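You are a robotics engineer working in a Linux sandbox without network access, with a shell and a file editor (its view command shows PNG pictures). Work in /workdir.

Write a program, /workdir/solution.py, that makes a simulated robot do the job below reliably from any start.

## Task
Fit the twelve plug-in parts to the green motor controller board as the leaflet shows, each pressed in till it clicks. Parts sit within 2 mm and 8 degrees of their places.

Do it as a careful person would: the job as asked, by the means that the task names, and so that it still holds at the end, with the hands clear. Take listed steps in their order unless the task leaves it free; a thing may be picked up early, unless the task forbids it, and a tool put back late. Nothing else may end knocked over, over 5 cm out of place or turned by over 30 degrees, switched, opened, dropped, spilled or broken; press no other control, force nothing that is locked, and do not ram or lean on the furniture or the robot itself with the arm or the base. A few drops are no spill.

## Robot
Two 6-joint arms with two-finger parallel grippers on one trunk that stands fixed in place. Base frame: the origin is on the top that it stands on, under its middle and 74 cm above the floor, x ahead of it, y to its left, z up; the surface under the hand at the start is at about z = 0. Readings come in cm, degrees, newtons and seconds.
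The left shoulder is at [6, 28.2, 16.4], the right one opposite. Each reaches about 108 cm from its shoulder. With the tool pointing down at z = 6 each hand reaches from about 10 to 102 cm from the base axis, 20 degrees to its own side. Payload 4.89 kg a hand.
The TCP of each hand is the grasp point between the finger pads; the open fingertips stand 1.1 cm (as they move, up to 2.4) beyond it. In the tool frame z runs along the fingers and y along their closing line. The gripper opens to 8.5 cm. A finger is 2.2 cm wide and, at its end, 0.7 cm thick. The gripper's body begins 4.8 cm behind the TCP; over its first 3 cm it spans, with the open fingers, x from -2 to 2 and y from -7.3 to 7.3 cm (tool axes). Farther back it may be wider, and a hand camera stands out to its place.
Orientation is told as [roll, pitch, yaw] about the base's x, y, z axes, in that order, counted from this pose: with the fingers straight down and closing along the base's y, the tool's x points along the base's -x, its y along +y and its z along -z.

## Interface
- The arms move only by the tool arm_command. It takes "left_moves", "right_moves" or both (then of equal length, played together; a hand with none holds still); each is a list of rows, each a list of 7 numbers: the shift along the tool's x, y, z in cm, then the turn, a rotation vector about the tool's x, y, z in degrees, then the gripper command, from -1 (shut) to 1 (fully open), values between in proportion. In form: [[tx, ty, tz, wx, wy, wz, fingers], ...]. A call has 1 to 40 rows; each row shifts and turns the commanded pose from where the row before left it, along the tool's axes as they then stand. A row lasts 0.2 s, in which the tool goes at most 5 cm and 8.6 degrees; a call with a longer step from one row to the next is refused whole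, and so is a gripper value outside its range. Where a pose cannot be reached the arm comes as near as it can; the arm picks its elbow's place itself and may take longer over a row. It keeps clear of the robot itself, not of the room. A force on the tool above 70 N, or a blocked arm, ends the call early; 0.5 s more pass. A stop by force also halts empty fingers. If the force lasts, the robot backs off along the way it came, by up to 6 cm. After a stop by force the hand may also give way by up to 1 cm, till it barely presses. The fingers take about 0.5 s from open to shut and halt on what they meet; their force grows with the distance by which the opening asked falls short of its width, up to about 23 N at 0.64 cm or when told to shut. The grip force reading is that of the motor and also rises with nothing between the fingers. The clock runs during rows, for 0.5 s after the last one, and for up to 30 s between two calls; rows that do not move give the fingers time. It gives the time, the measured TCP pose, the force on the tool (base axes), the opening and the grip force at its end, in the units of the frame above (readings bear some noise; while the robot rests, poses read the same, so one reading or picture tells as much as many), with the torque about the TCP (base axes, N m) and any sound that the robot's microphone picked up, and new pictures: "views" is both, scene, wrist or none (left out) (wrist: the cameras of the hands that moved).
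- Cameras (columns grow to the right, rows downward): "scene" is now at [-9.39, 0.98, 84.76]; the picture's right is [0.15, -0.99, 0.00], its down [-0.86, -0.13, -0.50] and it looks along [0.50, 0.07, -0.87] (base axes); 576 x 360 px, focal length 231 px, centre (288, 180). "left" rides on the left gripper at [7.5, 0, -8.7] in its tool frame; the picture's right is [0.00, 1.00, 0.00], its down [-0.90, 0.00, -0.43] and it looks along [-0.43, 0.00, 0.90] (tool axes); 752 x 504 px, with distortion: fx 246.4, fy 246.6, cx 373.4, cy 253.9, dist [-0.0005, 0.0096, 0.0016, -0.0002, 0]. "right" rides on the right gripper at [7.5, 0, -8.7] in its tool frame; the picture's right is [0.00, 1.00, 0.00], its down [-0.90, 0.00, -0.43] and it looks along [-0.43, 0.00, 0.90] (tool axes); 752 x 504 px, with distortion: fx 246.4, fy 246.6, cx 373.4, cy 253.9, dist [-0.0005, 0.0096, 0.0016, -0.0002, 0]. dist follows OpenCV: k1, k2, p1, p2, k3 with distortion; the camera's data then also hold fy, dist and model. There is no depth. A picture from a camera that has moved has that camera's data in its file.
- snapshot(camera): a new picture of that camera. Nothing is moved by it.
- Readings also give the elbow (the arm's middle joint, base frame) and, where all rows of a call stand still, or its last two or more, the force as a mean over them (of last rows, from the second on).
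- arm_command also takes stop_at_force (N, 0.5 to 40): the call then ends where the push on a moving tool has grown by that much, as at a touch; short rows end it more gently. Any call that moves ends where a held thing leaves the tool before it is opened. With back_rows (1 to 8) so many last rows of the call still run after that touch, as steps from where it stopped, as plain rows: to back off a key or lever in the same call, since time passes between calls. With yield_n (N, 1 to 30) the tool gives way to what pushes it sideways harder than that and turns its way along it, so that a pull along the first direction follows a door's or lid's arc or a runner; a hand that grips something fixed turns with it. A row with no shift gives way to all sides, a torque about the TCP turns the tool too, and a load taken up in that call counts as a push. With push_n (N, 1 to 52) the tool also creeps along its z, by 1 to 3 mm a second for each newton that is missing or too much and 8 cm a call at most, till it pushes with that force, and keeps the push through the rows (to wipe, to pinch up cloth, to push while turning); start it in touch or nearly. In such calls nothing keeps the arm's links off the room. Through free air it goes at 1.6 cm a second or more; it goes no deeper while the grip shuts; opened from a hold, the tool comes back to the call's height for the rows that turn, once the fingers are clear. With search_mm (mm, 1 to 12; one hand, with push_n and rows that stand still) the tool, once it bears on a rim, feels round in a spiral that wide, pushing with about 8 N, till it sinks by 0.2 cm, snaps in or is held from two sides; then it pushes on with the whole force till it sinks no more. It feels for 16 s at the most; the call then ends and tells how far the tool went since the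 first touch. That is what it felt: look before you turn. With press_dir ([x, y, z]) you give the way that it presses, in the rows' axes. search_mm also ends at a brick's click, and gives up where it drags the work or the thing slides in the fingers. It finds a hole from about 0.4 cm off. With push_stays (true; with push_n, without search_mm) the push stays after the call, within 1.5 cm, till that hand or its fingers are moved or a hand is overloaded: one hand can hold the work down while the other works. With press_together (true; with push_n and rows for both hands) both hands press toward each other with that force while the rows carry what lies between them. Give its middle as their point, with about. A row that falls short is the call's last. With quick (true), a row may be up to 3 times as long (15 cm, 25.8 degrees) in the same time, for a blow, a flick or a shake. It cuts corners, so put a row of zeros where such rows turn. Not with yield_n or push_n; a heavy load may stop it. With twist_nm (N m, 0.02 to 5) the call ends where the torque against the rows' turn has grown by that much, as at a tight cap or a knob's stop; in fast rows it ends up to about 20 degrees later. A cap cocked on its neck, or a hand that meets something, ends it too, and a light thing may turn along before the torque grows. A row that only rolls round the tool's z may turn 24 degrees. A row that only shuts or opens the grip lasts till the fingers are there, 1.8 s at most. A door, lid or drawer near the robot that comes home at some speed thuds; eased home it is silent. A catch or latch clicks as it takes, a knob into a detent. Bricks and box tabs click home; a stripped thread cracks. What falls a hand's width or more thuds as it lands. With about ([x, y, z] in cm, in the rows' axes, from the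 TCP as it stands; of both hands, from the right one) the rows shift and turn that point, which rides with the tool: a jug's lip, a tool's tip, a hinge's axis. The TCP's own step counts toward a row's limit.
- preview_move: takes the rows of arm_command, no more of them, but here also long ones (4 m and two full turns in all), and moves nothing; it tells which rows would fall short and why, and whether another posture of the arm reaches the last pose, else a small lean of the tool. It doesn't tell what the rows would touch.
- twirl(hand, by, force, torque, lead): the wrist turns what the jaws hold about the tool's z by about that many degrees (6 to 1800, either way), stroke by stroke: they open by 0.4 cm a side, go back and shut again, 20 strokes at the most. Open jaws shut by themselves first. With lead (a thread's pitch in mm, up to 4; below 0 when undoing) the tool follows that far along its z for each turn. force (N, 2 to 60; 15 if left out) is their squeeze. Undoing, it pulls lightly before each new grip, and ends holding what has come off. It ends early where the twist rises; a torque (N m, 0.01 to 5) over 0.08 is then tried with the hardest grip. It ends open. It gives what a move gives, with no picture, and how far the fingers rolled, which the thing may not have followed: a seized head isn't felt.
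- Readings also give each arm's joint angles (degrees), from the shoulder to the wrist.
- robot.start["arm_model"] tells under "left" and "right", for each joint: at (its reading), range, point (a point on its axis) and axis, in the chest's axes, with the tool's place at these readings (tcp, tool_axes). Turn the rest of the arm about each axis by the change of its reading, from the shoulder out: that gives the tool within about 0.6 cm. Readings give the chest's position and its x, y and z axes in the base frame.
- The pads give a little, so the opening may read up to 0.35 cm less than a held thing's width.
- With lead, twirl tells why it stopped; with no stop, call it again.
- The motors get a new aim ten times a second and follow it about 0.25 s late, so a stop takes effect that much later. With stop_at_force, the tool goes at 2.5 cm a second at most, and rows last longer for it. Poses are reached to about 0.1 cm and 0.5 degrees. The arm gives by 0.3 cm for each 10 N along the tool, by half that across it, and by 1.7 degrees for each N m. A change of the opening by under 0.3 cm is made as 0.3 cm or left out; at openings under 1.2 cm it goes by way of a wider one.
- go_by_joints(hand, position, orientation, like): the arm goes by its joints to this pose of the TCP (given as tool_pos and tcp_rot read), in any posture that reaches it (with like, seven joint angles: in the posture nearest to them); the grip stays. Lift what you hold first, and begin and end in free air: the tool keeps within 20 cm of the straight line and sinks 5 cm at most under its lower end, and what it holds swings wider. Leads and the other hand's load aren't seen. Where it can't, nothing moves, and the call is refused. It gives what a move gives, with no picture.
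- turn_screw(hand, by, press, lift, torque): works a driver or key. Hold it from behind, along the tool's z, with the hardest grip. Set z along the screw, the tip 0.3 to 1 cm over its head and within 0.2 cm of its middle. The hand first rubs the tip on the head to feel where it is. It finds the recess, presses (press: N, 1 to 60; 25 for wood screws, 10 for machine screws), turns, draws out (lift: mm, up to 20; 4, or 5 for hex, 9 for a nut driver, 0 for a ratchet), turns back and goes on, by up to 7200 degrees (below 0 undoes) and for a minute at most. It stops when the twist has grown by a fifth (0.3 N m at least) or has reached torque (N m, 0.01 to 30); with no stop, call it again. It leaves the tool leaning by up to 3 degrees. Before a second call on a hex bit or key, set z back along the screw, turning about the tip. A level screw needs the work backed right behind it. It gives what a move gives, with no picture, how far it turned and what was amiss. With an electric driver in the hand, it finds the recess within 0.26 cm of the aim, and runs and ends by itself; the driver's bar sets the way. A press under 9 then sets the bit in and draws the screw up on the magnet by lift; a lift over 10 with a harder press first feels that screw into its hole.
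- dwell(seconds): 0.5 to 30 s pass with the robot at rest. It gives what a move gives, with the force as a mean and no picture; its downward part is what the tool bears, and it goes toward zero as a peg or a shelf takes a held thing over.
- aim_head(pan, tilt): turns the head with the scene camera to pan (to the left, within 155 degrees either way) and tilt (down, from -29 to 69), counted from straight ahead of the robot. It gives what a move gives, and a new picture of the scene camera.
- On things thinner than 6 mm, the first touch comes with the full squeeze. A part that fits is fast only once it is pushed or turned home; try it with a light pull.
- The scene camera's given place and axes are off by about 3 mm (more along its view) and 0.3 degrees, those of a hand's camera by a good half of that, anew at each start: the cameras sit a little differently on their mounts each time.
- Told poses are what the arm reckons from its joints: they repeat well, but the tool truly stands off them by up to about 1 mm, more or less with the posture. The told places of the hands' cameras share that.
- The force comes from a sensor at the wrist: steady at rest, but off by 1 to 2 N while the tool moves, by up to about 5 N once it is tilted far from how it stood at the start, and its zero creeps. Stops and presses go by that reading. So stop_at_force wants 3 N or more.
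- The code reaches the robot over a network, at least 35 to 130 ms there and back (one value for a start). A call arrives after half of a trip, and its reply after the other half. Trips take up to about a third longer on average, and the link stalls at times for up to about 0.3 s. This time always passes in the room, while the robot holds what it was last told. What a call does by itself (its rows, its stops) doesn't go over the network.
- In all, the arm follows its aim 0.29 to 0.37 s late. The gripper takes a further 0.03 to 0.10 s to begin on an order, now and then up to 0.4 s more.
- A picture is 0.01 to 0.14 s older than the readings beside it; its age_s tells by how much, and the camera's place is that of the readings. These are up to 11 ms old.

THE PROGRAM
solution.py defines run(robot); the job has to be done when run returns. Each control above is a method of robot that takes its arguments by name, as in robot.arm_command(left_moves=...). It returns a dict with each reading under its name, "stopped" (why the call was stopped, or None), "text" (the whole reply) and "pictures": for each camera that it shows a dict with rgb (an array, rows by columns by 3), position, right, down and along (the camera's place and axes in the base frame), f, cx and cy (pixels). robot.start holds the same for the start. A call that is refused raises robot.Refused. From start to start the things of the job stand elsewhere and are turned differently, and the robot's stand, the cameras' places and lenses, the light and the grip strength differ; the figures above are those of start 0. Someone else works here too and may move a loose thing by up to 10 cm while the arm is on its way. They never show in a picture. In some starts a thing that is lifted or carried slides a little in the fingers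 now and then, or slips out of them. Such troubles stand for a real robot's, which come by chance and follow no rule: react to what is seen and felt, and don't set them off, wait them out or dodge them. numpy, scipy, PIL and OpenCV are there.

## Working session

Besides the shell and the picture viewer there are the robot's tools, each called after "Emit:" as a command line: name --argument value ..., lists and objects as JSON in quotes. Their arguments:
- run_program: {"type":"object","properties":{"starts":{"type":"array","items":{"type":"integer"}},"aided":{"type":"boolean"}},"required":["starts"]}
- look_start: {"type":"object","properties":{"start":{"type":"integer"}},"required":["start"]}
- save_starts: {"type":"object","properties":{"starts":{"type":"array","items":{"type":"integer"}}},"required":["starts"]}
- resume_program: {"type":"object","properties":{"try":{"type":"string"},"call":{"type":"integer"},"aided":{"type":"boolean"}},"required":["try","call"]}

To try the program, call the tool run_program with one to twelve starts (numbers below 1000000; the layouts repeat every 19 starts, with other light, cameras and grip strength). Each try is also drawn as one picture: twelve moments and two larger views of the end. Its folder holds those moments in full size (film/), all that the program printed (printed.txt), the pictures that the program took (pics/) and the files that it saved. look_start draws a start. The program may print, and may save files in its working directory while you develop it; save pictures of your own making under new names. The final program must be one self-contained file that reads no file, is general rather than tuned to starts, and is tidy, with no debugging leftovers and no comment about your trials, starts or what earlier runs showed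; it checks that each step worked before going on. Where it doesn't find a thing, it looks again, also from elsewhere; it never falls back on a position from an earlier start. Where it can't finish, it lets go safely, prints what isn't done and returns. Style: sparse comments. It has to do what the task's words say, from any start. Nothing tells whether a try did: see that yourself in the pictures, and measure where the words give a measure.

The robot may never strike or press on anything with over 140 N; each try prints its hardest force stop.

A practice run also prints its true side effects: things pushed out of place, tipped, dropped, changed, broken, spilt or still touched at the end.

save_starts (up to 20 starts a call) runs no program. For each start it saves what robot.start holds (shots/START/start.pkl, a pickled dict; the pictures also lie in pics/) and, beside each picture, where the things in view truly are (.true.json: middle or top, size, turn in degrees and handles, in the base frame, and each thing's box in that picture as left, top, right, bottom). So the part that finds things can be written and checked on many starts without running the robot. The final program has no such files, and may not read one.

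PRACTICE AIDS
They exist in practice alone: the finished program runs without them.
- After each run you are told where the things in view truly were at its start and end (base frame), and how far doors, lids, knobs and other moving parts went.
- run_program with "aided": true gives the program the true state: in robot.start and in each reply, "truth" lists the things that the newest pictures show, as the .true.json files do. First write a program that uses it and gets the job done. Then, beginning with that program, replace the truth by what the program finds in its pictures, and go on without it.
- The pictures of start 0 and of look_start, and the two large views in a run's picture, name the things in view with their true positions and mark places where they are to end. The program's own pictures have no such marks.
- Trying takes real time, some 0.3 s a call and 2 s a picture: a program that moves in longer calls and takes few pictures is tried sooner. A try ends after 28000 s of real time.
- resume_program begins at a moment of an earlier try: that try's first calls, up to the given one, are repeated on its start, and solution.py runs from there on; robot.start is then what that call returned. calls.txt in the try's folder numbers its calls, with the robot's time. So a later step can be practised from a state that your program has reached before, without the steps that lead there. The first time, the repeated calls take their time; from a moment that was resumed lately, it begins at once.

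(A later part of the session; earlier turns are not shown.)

```bash
cd /workdir; ls; ls dev runs; wc -l dev/p*.py; cat runs/011_start0/printed.txt | head -80
```

```text
dev
pics
runs
shots
solution.py
start0
dev:
B4.pkl
all.py
ba.py
bfit.py
build.py
cal.pkl
cal.py
col.pkl
col.py
colfit.py
colfit2.py
ds.py
dv.py
e1.py
e2.py
e3.py
e4.py
e5.py
e6.py
e7.py
e8.py
inst_display.pkl
inst_driver.pkl
inst_green.pkl
inst_grey.pkl
inst_knob.pkl
inst_orange.pkl
inst_pink.pkl
inst_processor.pkl
inst_relay.pkl
inst_yellow.pkl
lay.py
lib0.py
mk.py
p0_geo.py
p1_shape.py
p2_view.py
p3_kin.py
p4_rig.py
p5_parts.py
p5_scene.py
p6_move.py
p7_grasp.py
p8_job.py
pfit.py
t.py
t2.py
v.py

runs:
002_start0
003_start0
004_start0
005_start0
006_start0
007_start0
008_start0
009_start1
009_start8
010_start0
010_start10
010_start12
010_start14
010_start17
010_start2
010_start3
010_start5
011_start0
   80 dev/p0_geo.py
   82 dev/p1_shape.py
  178 dev/p2_view.py
  157 dev/p3_kin.py
  104 dev/p4_rig.py
  177 dev/p5_parts.py
  134 dev/p5_scene.py
  151 dev/p6_move.py
  141 dev/p7_grasp.py
  293 dev/p8_job.py
   31 dev/pfit.py
 1528 total
board 10 0.4 [37.77  0.22 -0.  ] -89.74 [[0.07, -0.06, -0.31, 0.09, -0.08, -0.12], [-0.02, -0.05, 0.13, -0.09, 0.22, -0.32]]
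grey terminal block 152.0
  look left [20.2 18.4  1. ] up [-0.  1.  0.] margin 0.3 [np.float64(0.8)]
  look left [20.2 18.5  0.7] up [-0.  1. -0.] margin 0.5 [np.float64(0.68), np.float64(0.78)]
  look left [20.3 18.3  0.7] up [ 0.  1. -0.] margin 0.4 [np.float64(0.68), np.float64(0.77), np.float64(0.66)]
  look left [20.3 18.3  0.7] up [-0.  1. -0.] margin 0.5 [np.float64(0.66), np.float64(0.69), np.float64(0.75), np.float64(0.62)]
  look left [20.4 18.5  0.7] up [-0.  1. -0.] margin 0.5 [np.float64(0.66), np.float64(0.7), np.float64(0.76), np.float64(0.6), np.float64(0.76)]
.........................................................................................................................................................................................................................................................................................................................................................................................................................................................................................................................................................................................................................................................................................................................................................................................................................................................................................................................................................................................................................................................................................................................................................................................................................................................................................................................................................................................................................................................................................................................................................................................................................................................................................................................................................................................................................................................................................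...........................................................................................................................................................................................................................................................................................................................................................................................................................................................................................................................................................................................................................................................................................................
Traceback (most recent call last):
  File "solution.py", line 1493, in run
    job.assemble(kind, np.array([x, y, kind.seat]))
    ~~~~~~~~~~~~^^^^^^^^^^^^^^^^^^^^^^^^^^^^^^^^^^^
  File "solution.py", line 1471, in assemble
    self.pick(part, self.scene.board @ shift(*place))
    ~~~~~~~~~^^^^^^^^^^^^^^^^^^^^^^^^^^^^^^^^^^^^^^^^
  File "solution.py", line 1340, in pick
    for grip in itertools.islice(self.planner.grips(part, seat), 12):
                ~~~~~~~~~~~~~~~~^^^^^^^^^^^^^^^^^^^^^^^^^^^^^^^^^^^^
  File "solution.py", line 1187, in grips
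    shapes = turning_grips(part)
  File "solution.py", line 1105, in turning_grips
    corners, body = kind.shape.corners, Shape(kind.shape.solids[:1], 9).middle
                                        ~~~~~^^^^^^^^^^^^^^^^^^^^^^^^^^
  File "solution.py", line 115, in __init__
    self.points, self.tangents, self.face_a, self.face_b = (edges[:, i:i + 3] for i in (0, 3, 6, 9))
    ^^^^^^^^^^^^^^^^^^^^^^^^^^^^^^^^^^^^^^^^^^^^^^^^^^^^
  File "solution.py", line 115, in <genexpr>
    self.points, self.tangents, self.face_a, self.face_b = (edges[:, i:i + 3] for i in (0, 3, 6, 9))
                                                            ~~~~~^^^^^^^^^^^^
IndexError: too many indices for array: array is 1-dimensional, but 2 were indexed
```

```bash
cd /workdir/dev; cat build.py; cat p0_geo.py p1_shape.py p2_view.py
```

```text
import sys,re
src=''.join(open(f'/workdir/dev/{f}.py').read() for f in ('p0_geo','p1_shape','p2_view','p3_kin','p4_rig','p5_parts','p5_scene','p6_move','p7_grasp','p8_job'))
if 'final' in sys.argv:
    src=''.join(l for l in src.splitlines(True) if not l.rstrip().endswith('# dev'))
    src=re.sub(r'\n{4,}','\n\n\n',src)
open('/workdir/solution.py','w').write(src); compile(src,'s','exec'); print(len(src.splitlines()),'lines')
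"""Fits the twelve plug-in parts to the motor controller board, in the leaflet's order.

Lengths are in cm, angles in degrees, poses are 4x4 matrices in the base frame.
"""
import copy
import functools
import itertools
import math
from collections import namedtuple

import cv2
import numpy as np
from scipy.spatial import ConvexHull
from scipy.spatial.transform import Rotation

# ---------------------------------------------------------------- poses

X, Y, Z = np.eye(3)
HANDS = ('left', 'right')
DOWN = np.diag([-1.0, 1.0, -1.0, 1.0])


def unit(v):
    return v / np.maximum(np.linalg.norm(v, axis=-1, keepdims=True), 1e-9)


def shift(x=0.0, y=0.0, z=0.0):
    T = np.eye(4)
    T[:3, 3] = x, y, z
    return T


def turn(axis, degrees=1.0):
    T = np.eye(4)
    T[:3, :3] = cv2.Rodrigues(np.radians(np.asarray(axis, float) * degrees))[0]
    return T


def frame(x, y, z, origin):
    T = np.eye(4)
    T[:3] = np.column_stack([x, y, z, origin])
    return T


def inv(T):
    return frame(*T[:3, :3], -T[:3, 3] @ T[:3, :3])


def apply(T, points):
    return np.asarray(points, float) @ T[:3, :3].T + T[:3, 3]


def nudge(v):
    return shift(*v[:3]) @ turn(v[3:6])


def rotvec(T):
    return Rotation.from_matrix(T[:3, :3]).as_rotvec(degrees=True)


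def gap(A, B, at=(0, 0, 0)):
    """Distance and angle between two poses."""
    return np.linalg.norm(apply(A, at) - apply(B, at)), np.linalg.norm(rotvec(inv(A) @ B))


def wrap(degrees):
    return (degrees + 180) % 360 - 180


def heading(v):
    return math.degrees(math.atan2(v[1], v[0]))


def tool_pose(position, yaw=0.0, pitch=0.0):
    return shift(*position) @ turn(Z, yaw) @ turn(Y, pitch) @ DOWN



def lattice(*axes):
    return np.stack(np.meshgrid(*axes, indexing='ij'), -1).reshape(-1, len(axes))
# ---------------------------------------------------------------- solid models


def block(width, depth, low, high, paint, x=0.0, y=0.0, cut=0.0):
    """An upright prism; cut takes off its two rear corners."""
    w, d = width / 2, depth / 2
    rear = [(w, d - cut), (w - cut, d), (cut - w, d), (-w, d - cut)] if cut else [(w, d), (-w, d)]
    return np.array([(-w, -d), (w, -d)] + rear) + (x, y), low, high, paint


def disc(diameter, low, high, paint, x=0.0, y=0.0, sides=8):
    a = np.arange(sides) * 2 * np.pi / sides
    return np.column_stack([np.cos(a), np.sin(a)]) * diameter / 2 + (x, y), low, high, paint


class Shape:
    """A union of convex prisms with points along their edges."""

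    def __init__(self, solids, spacing=0.12):
        self.solids = solids
        self.planes, corners, edges = [], [], []
        for index, (outline, low, high, _) in enumerate(solids):
            a = np.column_stack([outline, np.zeros(len(outline))])
            b = np.roll(a, -1, 0)
            normals = np.cross(unit(b - a), Z)
            self.planes.append((np.vstack([normals, Z, -Z]), np.r_[(normals * a).sum(1), high, -low]))
            corners += [a + low * Z, a + high * Z]
            for p, q, n, before in zip(a, b, normals, np.roll(normals, 1, 0)):
                for start, end, m in ((p + high * Z, q + high * Z, Z), (p + low * Z, q + low * Z, -Z),
                                      (p + low * Z, p + high * Z, before)):
                    count = round(np.linalg.norm(end - start) / spacing)
                    edges += [np.r_[start + (end - start) * (i + 0.5) / count, unit(end - start), n, m, index]
                              for i in range(count)]
        edges = np.array(edges)
        self.points, self.tangents, self.face_a, self.face_b = (edges[:, i:i + 3] for i in (0, 3, 6, 9))
        self.owner = edges[:, 12].astype(int)
        self.corners = np.vstack(corners)
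        self.low, self.high = self.corners.min(0), self.corners.max(0)
        self.size, self.middle = self.high - self.low, (self.high + self.low) / 2

    def cast(self, origin, rays):
        """For each ray, how far along it the first solid lies, and which (-1 for none)."""
        depth, which = np.full(len(rays), np.inf), np.full(len(rays), -1)
        for index, (normals, offsets) in enumerate(self.planes):
            slope = normals @ rays.T + 1e-12
            t = (offsets - normals @ origin)[:, None] / slope
            enter = np.where(slope < 0, t, 0).max(0)
            hit = (enter < np.where(slope > 0, t, np.inf).min(0)) & (enter < depth)
            depth[hit], which[hit] = enter[hit], index
        return depth, which

    def visible_edges(self, eye):
        rays = self.points - eye
        a, b = (rays * self.face_a).sum(1) < 0, (rays * self.face_b).sum(1) < 0
        sharp = (self.face_a * self.face_b).sum(1) < 0.8
        seen = np.flatnonzero((a != b) | (a & sharp))
        return seen[self.cast(eye, rays[seen])[0] > 0.999]

    def box(self, pose, pad=0.0):
        return pose @ shift(*self.middle), self.size / 2 + pad


def strikes(boxes, origin, rays):
    """Which rays meet any of the boxes, each given as (pose, half sizes)."""
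    hit = np.zeros(len(rays), bool)
    for pose, half in boxes:
        start, slope = apply(inv(pose), origin)[:, None], pose[:3, :3].T @ rays.T + 1e-12
        a, b = (-half[:, None] - start) / slope, (half[:, None] - start) / slope
        hit |= np.maximum(np.minimum(a, b).max(0), 0) < np.maximum(a, b).min(0)
    return hit


def finger_reach(opening):
    """How far the fingertips stand beyond the TCP."""
    return math.sqrt(32.5 - (opening / 2 - 0.6) ** 2) - 3.28


def gripper_outline(opening):
    tip = finger_reach(opening)
    pads = [block(2.3, 0.95, tip - 3.8, tip + 0.05, 'hand', y=s * (opening / 2 + 0.5)) for s in (-1, 1)]
    return Shape(pads + [block(4.4, 30, -7.5, tip - 3.2, 'hand')], spacing=3)

# ---------------------------------------------------------------- pictures


@functools.lru_cache(maxsize=4)
def ray_map(width, height, fx, fy, cx, cy, *dist):
    K = np.array([[fx, 0, cx], [0, fy, cy], [0, 0, 1.0]])
    pixels = lattice(np.arange(height), np.arange(width))[:, None, ::-1].astype(float)
    flat = cv2.undistortPoints(pixels, K, np.array(dist)).reshape(height, width, 2)
    return np.dstack([flat, np.ones((height, width))])


class View:
    """One picture of a hand camera, with where the camera and the tool stood."""

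    def __init__(self, picture, tool, opening, mount):
        self.rgb = picture['rgb'].astype(np.float32)
        self.size = np.array(self.rgb.shape[1::-1])
        self.focal = np.array([picture['f'], picture.get('fy', picture['f'])])
        self.centre = np.array([picture['cx'], picture['cy']])
        self.dist = np.array(picture.get('dist', np.zeros(5)), float)
        self.lens = ray_map(*self.size, *self.focal, *self.centre, *self.dist)
        self.camera = frame(picture['right'], picture['down'], picture['along'], picture['position']) @ mount
        self.tool, self.gripper = tool, gripper_outline(opening)
        self.classes = self.clear = None
        self.blockers = []

    @property
    def eye(self):
        return self.camera[:3, 3]

    def pixels(self, local):
        x, y = (local[:, :2] / np.maximum(local[:, 2:], 0.5)).T
        k1, k2, p1, p2, k3 = self.dist
        r = x * x + y * y
        s = 1 + r * (k1 + r * (k2 + r * k3))
        bent = np.column_stack([x * s + 2 * p1 * x * y + p2 * (r + 2 * x * x),
                                y * s + p1 * (r + 2 * y * y) + 2 * p2 * x * y])
        return bent * self.focal + self.centre

    def project(self, points):
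        return self.pixels(apply(inv(self.camera), np.atleast_2d(points)))

    def at(self, image, pixels):
        u = np.clip(np.rint(pixels).astype(int), 0, self.size - 1)
        return image[u[..., 1], u[..., 0]]

    def rays(self, pixels):
        return self.at(self.lens, pixels) @ self.camera[:3, :3].T

    def on_plane(self, pixels, height):
        rays = self.rays(pixels)
        return self.eye + rays * ((height - self.eye[2]) / np.minimum(rays[:, 2:], -1e-3))

    def sees(self, points, border=3):
        """Which points lie in the picture, and neither behind the gripper nor in line with a blocker."""
        points = np.atleast_2d(points)
        u = self.project(points)
        seen = ((u > border) & (u < self.size - 1 - border)).all(1) & ((points - self.eye) @ self.camera[:3, 2] > 1)
        seen &= ~strikes(self.blockers, self.eye, points - self.eye)
        local = inv(self.tool)
        eye = apply(local, self.eye)
        seen[seen] = self.gripper.cast(eye, apply(local, points[seen]) - eye)[0] > 0.995
        return seen


def sample(image, pixels):
    u = np.asarray(pixels, np.float32)
    return cv2.remap(image, u[..., 0], u[..., 1], cv2.INTER_CUBIC, borderMode=cv2.BORDER_REPLICATE)


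EDGE_COLOURS = np.array([[0.25, 0.4, 0.2], [1.0, -1.0, 0.0], [0.35, 0.35, -0.7]], np.float32)


def find_edges(view, shape, local, reach):
    """Seeks the picture's edge across each visible edge point of a shape at the pose local (camera frame)."""
    index = shape.visible_edges(inv(local)[:3, 3])
    index = index[view.sees(apply(view.camera @ local, shape.points[index]), reach + 2)]
    if not len(index):
        return index, np.zeros((0, 2)), np.zeros((0, 2)), np.zeros(0)
    points = shape.points[index]
    u = view.pixels(apply(local, points))
    along = view.pixels(apply(local, points + 0.01 * shape.tangents[index])) - u
    extent = np.minimum(np.linalg.norm(along, axis=1) * 100 * (local[2, 3] / view.focal[0]), 1)
    along = unit(along)
    across = along[:, ::-1] * (1, -1)
    steps = np.arange(-reach - 1, reach + 1.01, 0.5)
    line = u[:, None] + steps[:, None] * across[:, None]
    colours = sum(sample(view.rgb, line + s * along[:, None]) for s in (-1, 0, 1)) @ EDGE_COLOURS.T / 3
    slope = np.linalg.norm(colours[:, 2:] - colours[:, :-2], axis=2)
    inner = slope[:, 1:-1]
    peaks = inner * (inner >= slope[:, :-2]) * (inner >= slope[:, 2:])
    best = (peaks * np.exp(-(steps[2:-2] / reach) ** 2)).argmax(1)
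    rows = np.arange(len(u))
    a, b, c = (slope[rows, best + k] for k in range(3))
    offset = steps[best + 2] + 0.5 * np.clip((c - a) / (2 * (2 * b - a - c) + 1e-6), -0.5, 0.5)
    strength = peaks[rows, best] ** 2
    return index, u + offset[:, None] * across, across, extent * strength / (strength + 7 ** 2)


def fit_edges(shape, views, place, sigma, reaches=(4, 3, 2, 2, 1.5), start=None):
    """Finds the values v (priors sigma) that lay the shape's edges on the pictures'.

    place(v, i) is the shape's pose in the camera frame of view i. Returns v and the share of edges that were met.
    """
    sigma = np.asarray(sigma, float)
    v = np.zeros(len(sigma)) if start is None else np.array(start, float)
    support = 0.0
    for reach in reaches:
        found = [find_edges(view, shape, place(v, i), reach) for i, view in enumerate(views)]
        weight = np.concatenate([f[3] for f in found])
        if len(weight) < 10:
            return v, 0.0

        def misses(values):
            return np.concatenate([((view.pixels(apply(place(values, i), shape.points[f[0]])) - f[1]) * f[2]).sum(1)
                                   for i, (view, f) in enumerate(zip(views, found))])

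        r = misses(v)
        J = np.column_stack([(misses(v + 1e-3 * e) - r) / 1e-3 for e in np.eye(len(v))])
        step = np.zeros(len(v))
        for _ in range(5):
            w = weight / (1 + ((r + J @ step) / (0.25 * reach)) ** 2) ** 2
            step = -np.linalg.solve(J.T @ (J * w[:, None]) + np.diag(sigma ** -2), J.T @ (w * r) + v / sigma ** 2)
        v = v + step
        support = float(np.mean(weight * np.exp(-((r + J @ step) / 0.7) ** 2)))
    return v, support


# ---------------------------------------------------------------- colours

# Colours are log(R/G) and log(B/G), counted from those of the mat nearby. NEUTRAL is where grey lies then.
NEUTRAL = np.array([0.11, 0.065], np.float32)
GREY_AND_WARM = np.column_stack([unit(NEUTRAL), unit(NEUTRAL)[::-1] * (1, -1)])
HUES = {'red': 1, 'pink': 22, 'purple': 61, 'blue': 118, 'green': -141, 'screen': -98, 'yellow': -82, 'orange': -50}
CLASSES = ['mat', 'shade', 'pale', 'dim', 'black', *HUES]
MAT, SHADE, PALE, DIM, BLACK = range(5)
HUE_CLASS = 5 + np.abs(wrap(np.arange(361)[:, None] - np.array(list(HUES.values())))).argmin(1)


def votes(paint):
    """How much each class of pixel speaks for this paint."""
    if paint in HUES:
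        return [-1, -1, -0.4, -0.4, -0.4] + [max(-0.7, 1 - abs(wrap(hue - HUES[paint])) / 25) for hue in HUES.values()]
    plain = {'black': [-1, -0.3, -0.6, 0.4, 1], 'label': [0, 0.3, 1, 1, 0]}.get(paint, [-0.8, -0.1, 1, 0.7, -0.3])
    return plain + [-0.7] * len(HUES)


def classify(view, hidden):
    """Sorts the view's pixels into CLASSES, and marks as clear those with neither the gripper nor hidden rays."""
    r, g, b = np.moveaxis(np.log(cv2.GaussianBlur(view.rgb, (0, 0), 0.7) + 6), 2, 0)
    colour = np.dstack([r - g, b - g, (r + 2 * g + b) / 4])
    small = cv2.resize(colour, tuple(view.size // 4), interpolation=cv2.INTER_AREA)
    pixels = 4 * lattice(*map(np.arange, small.shape[:2]))[:, ::-1] + 2
    table = view.on_plane(pixels, 0)
    clear = (view.sees(table, -2) & ~hidden(view.rays(pixels))).reshape(small.shape[:2])
    near = clear & (np.linalg.norm((table - view.eye)[:, :2], axis=1) < 15 + view.eye[2]).reshape(clear.shape)

    def likeness(tint, spread):
        offset = (small[..., :2] - tint) @ GREY_AND_WARM
        return np.exp(-0.5 * ((offset[..., 0] / spread) ** 2 + (offset[..., 1] / (spread + 0.025)) ** 2))

    mean = np.array([-0.13, -0.1, 0.0])
    for spread in (0.08, 0.05, 0.03, 0.02, 0.02, 0.02):
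        weight = (near + 1e-4) * likeness(mean[:2], spread) + 1e-12
        mean = (small * weight[..., None]).sum((0, 1)) / weight.sum()
    weight = likeness(mean[:2], 0.02) * (small[..., 2] > mean[2] - 1.2) * (clear + 0.05)
    total = cv2.GaussianBlur(np.dstack([small * weight[..., None], weight]).astype(np.float32), (0, 0), 6)
    mat = (total[..., :3] + 0.02 * mean) / (total[..., 3:] + 0.02)
    mat[..., :2] -= ((mat - mean)[..., :2] @ GREY_AND_WARM[:, :1]) * GREY_AND_WARM[:, 0] * 0.6
    colour -= cv2.resize(mat.astype(np.float32), tuple(view.size))

    light, chroma = colour[..., 2], colour[..., :2] - NEUTRAL
    greyness = colour[..., :2] @ NEUTRAL / (NEUTRAL @ NEUTRAL)
    strength, hue = cv2.cartToPolar(chroma[..., 0], chroma[..., 1], angleInDegrees=True)
    view.classes = np.select([strength > 0.28 + 0.1 * np.clip(-light - 0.5, 0, 1), light < -0.8,
                              (greyness > 0.45) & (light < -0.45), greyness > 0.45, light < -0.3],
                             [HUE_CLASS[hue.astype(int)], BLACK, DIM, PALE, SHADE], MAT).astype(np.uint8)
    view.clear = cv2.resize(clear.astype(np.uint8), tuple(view.size), interpolation=cv2.INTER_NEAREST) > 0
```

```bash
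cd /workdir/dev; cat p3_kin.py p4_rig.py p5_parts.py
```

```text
# ---------------------------------------------------------------- the arms' geometry

SIDE = {'left': -1, 'right': 1}
SHOULDER_HEIGHT, UPPER_ARM, FOREARM, WRIST_OFFSET, WRIST, HAND = 16.4, 42.5, 39.2, 13.4, 10.0, 24.2
JOINT_RANGE = np.array([[-170, 170], [-95, 112], [2, 164], [-66, 273], [20, 160], [-175, 175]])


def arm_base(hand):
    return np.array([6.0, -42.0 * SIDE[hand], 0.0])


def arm_axes(hand, q1):
    a = SIDE[hand] * q1
    zero = np.zeros_like(a)
    return np.stack([np.cos(a), np.sin(a), zero], -1), SIDE[hand] * np.stack([-np.sin(a), np.cos(a), zero], -1)


def forward(hand, joints):
    """Tool poses and the arm's skeleton for rows of joint angles."""
    q = np.radians(np.atleast_2d(joints))
    ahead, inward = arm_axes(hand, q[:, 0])

    def leaning(a):
        return np.sin(a)[:, None] * ahead + np.cos(a)[:, None] * Z

    shoulder = arm_base(hand) + SHOULDER_HEIGHT * Z + 0 * ahead
    elbow = shoulder + UPPER_ARM * leaning(q[:, 1])
    wrist = elbow + FOREARM * leaning(q[:, 1] + q[:, 2])
    pitch = q[:, 1] + q[:, 2] - q[:, 3]
    link = leaning(pitch + np.pi / 2)
    z = np.cos(q[:, 4:5]) * inward - np.sin(q[:, 4:5]) * leaning(pitch)
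    x = -np.cos(q[:, 5:]) * link - np.sin(SIDE[hand] * q[:, 5:]) * np.cross(z, link)
    T = np.tile(np.eye(4), (len(q), 1, 1))
    T[:, :3] = np.stack([x, np.cross(z, x), z, wrist + WRIST_OFFSET * inward + WRIST * link + HAND * z], -1)
    return T, (shoulder, elbow, wrist, inward, link)


def inverse(hand, poses):
    """Joint angles for tool poses; NaN where there are none."""
    T = np.asarray(poses).reshape(-1, 4, 4)
    x, z = T[:, :3, 0], T[:, :3, 2]
    w = T[:, :3, 3] - HAND * z - arm_base(hand) - SHOULDER_HEIGHT * Z
    with np.errstate(invalid='ignore'):
        q1 = SIDE[hand] * np.arctan2(w[:, 1], w[:, 0]) - np.arcsin(WRIST_OFFSET / np.hypot(w[:, 0], w[:, 1]))
        ahead, inward = arm_axes(hand, q1)
        link = unit(np.cross(z, inward)) * SIDE[hand]
        w = w - WRIST * link
        out, up = (w * ahead).sum(1), w[:, 2]
        q3 = np.arccos((out ** 2 + up ** 2 - UPPER_ARM ** 2 - FOREARM ** 2) / (2 * UPPER_ARM * FOREARM))
        q2 = np.arctan2(out, up) - np.arctan2(FOREARM * np.sin(q3), UPPER_ARM + FOREARM * np.cos(q3))
        q4 = q2 + q3 - np.arctan2(-link[:, 2], (link * ahead).sum(1))
        q5 = np.arccos((z * inward).sum(1))
        q6 = SIDE[hand] * np.arctan2(-(x * np.cross(z, link)).sum(1), -(x * link).sum(1))
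    return np.degrees(np.column_stack([q1, q2, q3, q4, q5, q6]))


def links(hand, joints):
    """The arm as capsules (start, end, radius), padded as the robot pads itself; the first four are its root."""
    T, (shoulder, elbow, wrist, inward, link) = forward(hand, joints)

    def tool(*p):
        return T[:, :3, :3] @ np.array(p, float) + T[:, :3, 3]

    neck = wrist + WRIST_OFFSET * inward
    capsules = [(shoulder - 16 * Z, shoulder - 15 * Z, 7.2), (shoulder - 14 * Z, shoulder, 6.2),
                (shoulder, shoulder + 14.4 * inward, 6.2), (shoulder + 13.8 * inward, elbow + 13.8 * inward, 3.8),
                (elbow + inward, elbow + 15.8 * inward, 6.5), (elbow + 0.7 * inward, wrist + 0.7 * inward, 4.8),
                (wrist + 4.7 * inward, wrist + 10.6 * inward, 8.7), (neck - 2.9 * link, neck + WRIST * link, 5.8),
                (tool(0, 0, -27.3), tool(0, 0, -8), 6.0), (tool(8, 0, -9.9), tool(0, 0, -12), 3.7),
                (tool(-3.5, 0, -8), tool(-3.5, 0, -10), 4.2), (tool(0, -4.8, -4), tool(0, 4.8, -4), 4.6),
                (tool(0, 0, -4), tool(0, 0, 1.5), 3.8)]
    return (np.stack([c[0] for c in capsules], 1), np.stack([c[1] for c in capsules], 1),
            np.array([c[2] for c in capsules]))


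HEAD_POST = (np.array([[[0, 0, 0], [1.7, 0, 5.0]]]), np.array([[[0, 0, 1], [-18, 0, 84.0]]]), np.array([3.6, -0.5]))


def capsule_gap(first, second):
    p, d = first[0][:, :, None], (first[1] - first[0])[:, :, None]
    q, e = second[0][:, None], (second[1] - second[0])[:, None]
    dd, ee, de, dr, er = ((a * b).sum(-1) for a, b in ((d, d), (e, e), (d, e), (d, p - q), (e, p - q)))
    s = np.clip((de * er - dr * ee) / (dd * ee - de * de + 1e-6), 0, 1)
    t = np.clip((de * s + er) / ee, 0, 1)
    s = np.clip((de * t - dr) / dd, 0, 1)
    apart = np.linalg.norm(p - q + s[..., None] * d - t[..., None] * e, axis=-1)
    return (apart - first[2][:, None] - second[2]).min((1, 2))


def body_room(hand, joints, other_joints):
    """How clear the arm stays of the robot itself; negative also where a joint would pass its end."""
    joints = np.atleast_2d(joints)
    a, b, r = links(hand, joints)
    room = np.minimum(capsule_gap((a[:, 6:], b[:, 6:], r[6:]), (a[:, :4], b[:, :4], r[:4])),
                      capsule_gap((a, b, r), HEAD_POST))
    if other_joints is not None:
        room = np.minimum(room, capsule_gap((a, b, r), links(other(hand), other_joints)))
    slack = np.minimum(joints - JOINT_RANGE[:, 0], JOINT_RANGE[:, 1] - joints).min(1)
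    return np.nan_to_num(np.minimum(room, slack - 1.5), nan=-99)


def other(hand):
    return HANDS[hand == 'left']


def hand_balls(opening):
    """The hand as balls (x, y, z, radius) in the tool frame."""
    tip, half, knuckle = finger_reach(opening), opening / 2, 4.0 + 0.27 * opening
    balls = [(x, half + y, tip - z, 0) for x in (-1.1, 0, 1.1) for y in (0, 0.75) for z in (0, 0.8, 1.8, 3)]
    for x in (-0.8, 0.8):
        balls += [(x, half + 1.6, tip - 4.7, 1.3), (x, (half + 1.9 + knuckle) / 2, tip / 2 - 5.4, 1.4),
                  (x, knuckle, -6.5, 1.5)]
    balls += [(0, 2, -6.8, 2.4), (-3.2, 0.6, -9.2, 2.1)]
    balls += [(x, -y, z, r) for x, y, z, r in balls]
    balls += [(8, 0, -9.8, 2.1), (5.3, 0, -11, 1.5), (0, 0, -11, 4.3), (0, 0, -15, 4.6), (0, 0, -20, 5),
              (0, 0, -25, 5.5)]
    return np.array(balls)


def place_balls(hand, poses, joints, balls):
    """Centres and radii of the balls of the hand, and of some for the wrist and forearm, at each pose."""
    _, (_, elbow, wrist, inward, _) = forward(hand, joints)
    arm = [wrist + k * inward for k in (0, 7, 13)] + [wrist + k * (elbow - wrist) for k in (0.2, 0.4, 0.6)]
    centres = np.concatenate([balls[:, :3] @ poses[:, :3, :3].transpose(0, 2, 1) + poses[:, None, :3, 3],
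                              np.stack(arm, 1)], 1)
    return np.nan_to_num(centres), np.r_[balls[:, 3], [6.5] * len(arm)]


def box_rooms(centres, radii, boxes):
    """For each pose and box, how clear the balls stay of it."""
    rooms = []
    for pose, half in boxes:
        outside = np.abs((centres - pose[:3, 3]) @ pose[:3, :3]) - half
        distance = np.linalg.norm(np.maximum(outside, 0), axis=2) + np.minimum(outside.max(2), 0)
        rooms.append((distance - radii).min(1))
    return np.column_stack(rooms)


def line(A, B, step=1.5, angle=8.0):
    """Poses from A (left out) to B along a straight line."""
    distance, degrees = gap(A, B)
    count = max(1, math.ceil(distance / step), math.ceil(degrees / angle))
    spin = rotvec(inv(A) @ B)
    return [shift(*(B - A)[:3, 3] * i / count) @ A @ turn(spin, i / count) for i in range(1, count + 1)]


def swing(hand, A, B):
    """Poses from A (left out) to B with the joints turning evenly and the height changing evenly."""
    qa, qb = inverse(hand, [A, B])
    if np.isnan(qa + qb).any():
        return line(A, B)
    count = max(1, math.ceil(np.abs(qb - qa).max() / 7), math.ceil(gap(A, B)[0] / 3))
    share = np.arange(1, count + 1) / count
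    poses = forward(hand, qa + share[:, None] * (qb - qa))[0]
    poses[:, 2, 3] = A[2, 3] + share * (B[2, 3] - A[2, 3])
    return list(poses)

# ---------------------------------------------------------------- the robot

OPEN = 8.5


class Trouble(Exception):
    """A step did not work; the part is to be looked for afresh."""


class Rig:
    """Moves the arms by absolute poses and keeps the newest readings."""

    def __init__(self, robot):
        self.robot = robot
        self.state = robot.start
        self.aim = {hand: self.tool(hand) for hand in HANDS}
        self.asked = {hand: OPEN for hand in HANDS}
        self.mount = {hand: np.eye(4) for hand in HANDS}
        self.heard = ''

    def tool(self, hand):
        T = shift(*self.state[hand + '_tool_pos'])
        T[:3, :3] = Rotation.from_euler('xyz', self.state[hand + '_tcp_rot'], degrees=True).as_matrix()
        return T @ DOWN

    def joints(self, hand):
        return np.delete(self.state[hand + '_joint angles'], 2)

    def opening(self, hand):
        return self.state[hand + '_width']

    def force(self, hand):
        return np.array(self.state[hand + '_wrist_force'])

    def note(self, reply):
        self.state = reply
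        self.heard += str(reply.get('heard', ''))

    def row(self, hand, A, B):
        step = inv(A) @ B
        return [*step[:3, 3].tolist(), *rotvec(step).tolist(), 2 * self.asked[hand] / OPEN - 1]

    def allows(self, hand, poses):
        """Whether the robot itself finds all these poses in reach, one after the other."""
        keep = np.unique(np.linspace(0, len(poses) - 1, min(len(poses), 40)).round().astype(int))
        poses = [self.aim[hand]] + [poses[i] for i in keep]
        try:
            reply = self.robot.preview_move(**{hand + '_moves': [self.row(hand, *p) for p in zip(poses, poses[1:])]})
        except self.robot.Refused:
            return False
        return 'fall short' not in reply['text']

    def follow(self, hand, poses, **options):
        """Leads the tool through the poses. Returns why it stopped early, or None."""
        steps = [self.aim[hand]]
        for pose in poses:
            steps += line(steps[-1], pose, 4.8, 8.4)
        for i in range(0, len(steps) - 1, 40):
            chunk = steps[i:i + 41]
            rows = [self.row(hand, *pair) for pair in zip(chunk, chunk[1:])]
            self.note(self.robot.arm_command(**{hand + '_moves': rows}, **options))
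            self.aim[hand] = chunk[-1]
            why = self.state['stopped'] or ('out of reach' if 'out of reach' in self.state['text'] else None)
            if why or 'push_n' in options:
                self.aim[hand] = self.tool(hand)
                return why
        return None

    def move(self, hand, poses, **options):
        why = self.follow(hand, poses, **options)
        if why:
            raise Trouble(f'the {hand} arm stopped: {why[:110]}')

    def rest(self, hand):
        """Lets the arm come to rest in free air, and draws the reckoned aim toward where it stands."""
        self.note(self.robot.dwell(seconds=0.5))
        aim, now = self.aim[hand], self.tool(hand)
        share = 1.0 if gap(aim, now)[0] > 0.25 else 0.6
        self.aim[hand] = shift(*(now - aim)[:3, 3] * share) @ aim @ turn(rotvec(inv(aim) @ now), share)

    def home_in(self, hand, pose, within=0.07):
        for _ in range(4):
            self.move(hand, [pose])
            self.rest(hand)
            distance, angle = gap(self.tool(hand), pose, (0, 0, 2.5))
            if distance < within and angle < 0.55:
                break

    def feel(self, hand, way, force, step=0.08):
        """Moves along the way (base axes) till the push has grown by the force. Returns whether it has."""
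        why = self.follow(hand, line(self.aim[hand], shift(*way) @ self.aim[hand], step), stop_at_force=force)
        if why: print('   feel:', why[:100], self.force(hand), self.tool(hand)[2, 3].round(2), self.heard)  # dev
        return why is not None

    def fingers(self, hand, opening):
        self.asked[hand] = float(np.clip(opening, 0, OPEN))
        self.follow(hand, [self.aim[hand]] * 3)

    def look(self, hand):
        self.rest(hand)
        picture = self.robot.snapshot(camera=hand)['pictures'][hand]
        self.last_picture = picture  # dev
        return View(picture, self.tool(hand), self.opening(hand), self.mount[hand])


# ---------------------------------------------------------------- the board and its parts

PCB, RIM, SEAT, PLUG = 2.19, 2.98, 2.4, 0.66
BOARD = Shape([
    block(23, 15, PCB - 0.16, PCB, 'board'),
    *[block(width, 1.44, PCB, RIM, 'socket', x, 5.6, 0.43) for x, width in ((-7.8, 3.39), (-3, 2.62), (1, 1.85))],
    *[block(1.82, 1.56, PCB, RIM, 'socket', x, 5.6) for x in (5.2, 9)],
    *[block(2.83, 2.02, PCB, RIM, 'socket', x, 0.8) for x in (4.6, 9)],
    *[block(2.22, 0.87, PCB, RIM, 'socket', x, y, 0.31) for x in (-9, -5) for y in (1.45, 0.15)],
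    block(0.74, 4.43, PCB, RIM, 'socket', -1.34, 0.6), block(0.74, 3.63, PCB, RIM, 'socket', 0.46, 1.0),
    block(6.42, 0.74, PCB, RIM, 'socket', -5.6, -3.35), block(4.34, 0.74, PCB, RIM, 'socket', -6.56, -5.75),
    block(1.41, 1.41, PCB, 2.89, 'socket', 3.4, -4.8), disc(0.6, 2.89, 4.3, 'socket', 3.4, -4.8, 12)], spacing=0.2)


def terminal(poles, paint):
    width = 0.76 * poles + 0.16
    places = 0.76 * (np.arange(poles) - (poles - 1) / 2)
    return [block(width, 1.39, PLUG, 2.08, paint), block(width - 0.24, 0.98, 0, PLUG, paint, cut=0.3),
            *[disc(0.5, 2.08, 2.09, 'metal', x, 0.1, 6) for x in places],
            *[block(0.5, 0.01, 0.95, 1.5, 'black', x, -0.7) for x in places]]


def fuse(paint):
    return [block(1.51, 1.29, PLUG, 2.18, paint), block(1.41, 1.13, 0, PLUG, paint),
            block(1.13, 0.86, 2.18, 2.19, 'label')]


RELAY = [block(2.8, 2.11, 0.96, 3.33, 'white'), block(2.8, 2.11, 0.63, 0.96, 'black'),
         block(2.4, 1.6, 0, 0.63, 'black')]
DRIVER = [block(2.1, 2.6, 0.7, 0.82, 'purple'), block(1.6, 1.21, 0.82, 2.12, 'purple'),
          block(0.92, 0.42, 0.82, 1.24, 'label', y=-1.06),
          *[block(1.8, 0.45, 0, 0.7, 'black', y=y) for y in (-0.65, 0.65)]]
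PROCESSOR = [block(2.71, 5, 0.72, 0.82, 'blue'), block(1.8, 2.4, 0.82, 1.6, 'metal', y=0.8),
             block(0.9, 0.76, 0.82, 1.18, 'metal', y=-2.09), block(0.55, 0.55, 0.82, 0.92, 'black', y=-1),
             block(0.33, 4, 0, 0.72, 'black', -0.9), block(0.33, 3.2, 0, 0.72, 'black', 0.9, 0.4)]
DISPLAY = [block(7.62, 3.62, 0.7, 0.8, 'red'), block(6.6, 2.46, 0.8, 1.68, 'black'),
           block(6.04, 1.74, 1.68, 1.69, 'screen'), block(0.42, 1.84, 0.8, 1.38, 'label', 3.5),
           block(6, 0.33, 0, 0.7, 'black', y=1.2), block(3.95, 0.33, 0, 0.7, 'black', -0.96, -1.2)]
KNOB = [disc(2.2, 0, 1.66, 'black', sides=24), disc(1.92, 1.66, 1.8, 'metal', sides=24)]


def resting_poses(solids, symmetry):
    """The ways in which a part can lie still on the table, upright first."""
    bulky = [Shape([solid]) for solid in solids if Shape([solid]).size.min() > 0.05]
    centre = np.average([s.middle for s in bulky], 0, [s.size.prod() for s in bulky])
    planes = ConvexHull(np.vstack([s.corners for s in bulky])).equations
    poses = []
    for plane in sorted(planes, key=lambda p: p[2]):
        down = plane[:3]
        foot = centre - down * (down @ centre + plane[3])
        others = planes[planes[:, :3] @ down < 0.9999]
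        if (others @ np.r_[foot, 1]).max() < -0.002 and not any(
                (pose @ twin)[2, :3] @ down < -0.99 for pose in poses for twin in symmetry):
            x = unit(np.cross(X if abs(down[0]) < 0.9 else Y, down))
            poses.append(shift(z=-plane[3]) @ inv(frame(x, np.cross(x, down), -down, (0, 0, 0))))
    return poses


class Kind:
    """A kind of part. areas: the cm2 of each colour that it shows from above.

    holds: for fitting it, (closing axis, width there, where the fingertips' middle goes), best first.
    """

    def __init__(self, name, solids, areas, holds, twins=1, seat=SEAT):
        self.name, self.holds, self.seat = name, holds, seat
        self.shape = Shape(solids)
        self.votes = np.array([votes(solid[3]) for solid in solids])
        self.areas = np.array([areas.get(name, 0) for name in ('pale', 'black', *HUES)])
        self.symmetry = [turn(Z, 360 * i / twins) for i in range(twins)]
        self.rests = resting_poses(solids, self.symmetry)

    def alike(self, A, B):
        return min(gap(A, B @ twin)[1] for twin in self.symmetry) < 40


def plan_of_assembly():
    """The parts and their places on the board, in the leaflet's order."""
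    low = (0, 0, 0.85)
    grey = Kind('grey terminal block', terminal(2, 'grey'), {'pale': 4}, [(Y, 1.39, low), (X, 1.68, low)])
    orange = Kind('orange terminal block', terminal(3, 'orange'), {'orange': 6}, [(Y, 1.39, low), (X, 2.44, low)])
    green = Kind('green terminal block', terminal(4, 'green'), {'green': 7.5}, [(Y, 1.39, low)])
    yellow, pink = (Kind(paint + ' fuse', fuse(paint), {paint: 4.3}, [(Y, 1.29, low), (X, 1.51, low)], 2)
                    for paint in ('yellow', 'pink'))
    processor = Kind('processor module', PROCESSOR, {'blue': 8, 'pale': 6}, [(X, 1.8, (0, 0.35, 0.97))])
    driver = Kind('motor driver', DRIVER, {'purple': 6.5, 'pale': 0.5},
                  [(X, 1.6, (0, 0, 1.0)), (Y, 1.21, (0, 0, 1.4))])
    relay = Kind('relay', RELAY, {'pale': 9, 'black': 2}, [(Y, 2.11, (0, 0, 1.4))], 2)
    display = Kind('display module', DISPLAY, {'red': 8, 'screen': 10, 'black': 6, 'pale': 3},
                   [(Y, 2.46, (-0.35, 0, 0.97))])
    knob = Kind('knob', KNOB, {'pale': 3, 'black': 2.7}, [(Y, 2.2, (0, 0, 0.45))], 24, seat=3.0)
    return [(grey, 1, 5.6), (orange, -3, 5.6), (green, -7.8, 5.6), (yellow, 9, 5.6), (pink, 5.2, 5.6),
            (processor, -0.44, 0.6), (driver, -9, 0.8), (driver, -5, 0.8), (relay, 4.6, 0.8), (relay, 9, 0.8),
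            (display, -5.6, -4.55), (knob, 3.4, -4.8)]

# ---------------------------------------------------------------- finding a part's pose


def agreement(kind, views, pose, moves=np.zeros((1, 3))):
    """The cm2 of colour that speak for the part at this pose shifted by each move, and the cm2 that are in view."""
    total, shown = np.zeros(len(moves)), 0.0
    centre, local = apply(pose, kind.shape.middle), inv(pose)
    for view in views:
        outline = view.project(apply(pose, kind.shape.corners))
        low, high = np.clip(outline.min(0), 0, view.size), np.clip(outline.max(0), 0, view.size)
        step = max(1, round(math.sqrt(np.prod(high - low) / 900)))
        pixels = lattice(*(np.arange(a // step * step, b, step) for a, b in zip(low, high)))
        rays = view.rays(pixels)
        depth, which = kind.shape.cast(apply(local, view.eye), rays @ local[:3, :3].T)
        hit = np.flatnonzero(which >= 0)
        hit = hit[view.sees(view.eye + rays[hit] * depth[hit, None])]
        if len(hit):
            area = (step * depth[hit].mean() / view.focal[0]) ** 2 / np.linalg.norm(rays[hit].mean(0))
            offsets = view.project(centre + moves) - view.project(centre)
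            total += area * kind.votes[which[hit], view.at(view.classes, pixels[hit] + offsets[:, None])].sum(1)
            shown += area * len(hit)
    return total, shown


def share(kind, views, pose):
    total, shown = agreement(kind, views, pose)
    return total[0] / max(shown, 0.5)


def spun(kind, pose, axis, degrees):
    """The pose turned about the part's middle."""
    centre = apply(pose, kind.shape.middle)
    return shift(*centre) @ turn(axis, degrees) @ shift(*-centre) @ pose


def best_shifts(kind, views, poses, moves):
    """Each pose with the move that suits it best, as (agreement, pose), best first."""
    found = []
    for pose in poses:
        total = agreement(kind, views, pose, moves)[0]
        found.append((total.max(), shift(*moves[total.argmax()]) @ pose))
    return sorted(found, key=lambda f: -f[0])


def flat_moves(reach, count):
    steps = np.linspace(-reach, reach, count)
    return lattice(steps, steps, [0.0])


def settle(kind, views, pose, sigma=(0.3, 0.3, 0.02, 0.3, 0.3, 6)):
    """Lays the edges of a lying part on those in the views."""
    centre = shift(*apply(pose, kind.shape.middle))

    def moved(v):
        return centre @ nudge(v) @ inv(centre) @ pose

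    v, support = fit_edges(kind.shape, views, lambda v, i: inv(views[i].camera @ shift(*v[6 + 3 * i:9 + 3 * i])) @ moved(v),
                           list(sigma) + [0.03] * 3 * len(views))
    return moved(v), support


def recognise(kind, views, point, height=0.0):
    """The pose of a part that lies near the point, and by how much it beats the best unlike pose."""
    poses = []
    for rest in kind.rests:
        pose = shift(*(point - apply(rest, kind.shape.middle))[:2], height) @ rest
        span = 360 // len(kind.symmetry) if abs(rest[2, 2]) > 0.99 else 360
        poses += [spun(kind, pose, Z, yaw) for yaw in range(0, span, 15)]
    rivals = []
    for _, pose in best_shifts(kind, views, poses, flat_moves(1.0, 11)):
        if len(rivals) < 6 and not any(kind.alike(pose, rival) for rival in rivals):
            rivals.append(pose)
    scored = []
    for pose in rivals:
        near = [spun(kind, pose, Z, yaw) for yaw in range(-12, 13, 4)]
        pose, support = settle(kind, views, best_shifts(kind, views, near, flat_moves(0.24, 7))[0][1])
        total, shown = agreement(kind, views, pose)
        scored.append((total[0] + 0.4 * support * shown, pose))
    scored.sort(key=lambda s: -s[0])
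    best, pose = scored[0]
    return pose, min([best - score for score, rival in scored if not kind.alike(pose, rival)], default=9.0)
```

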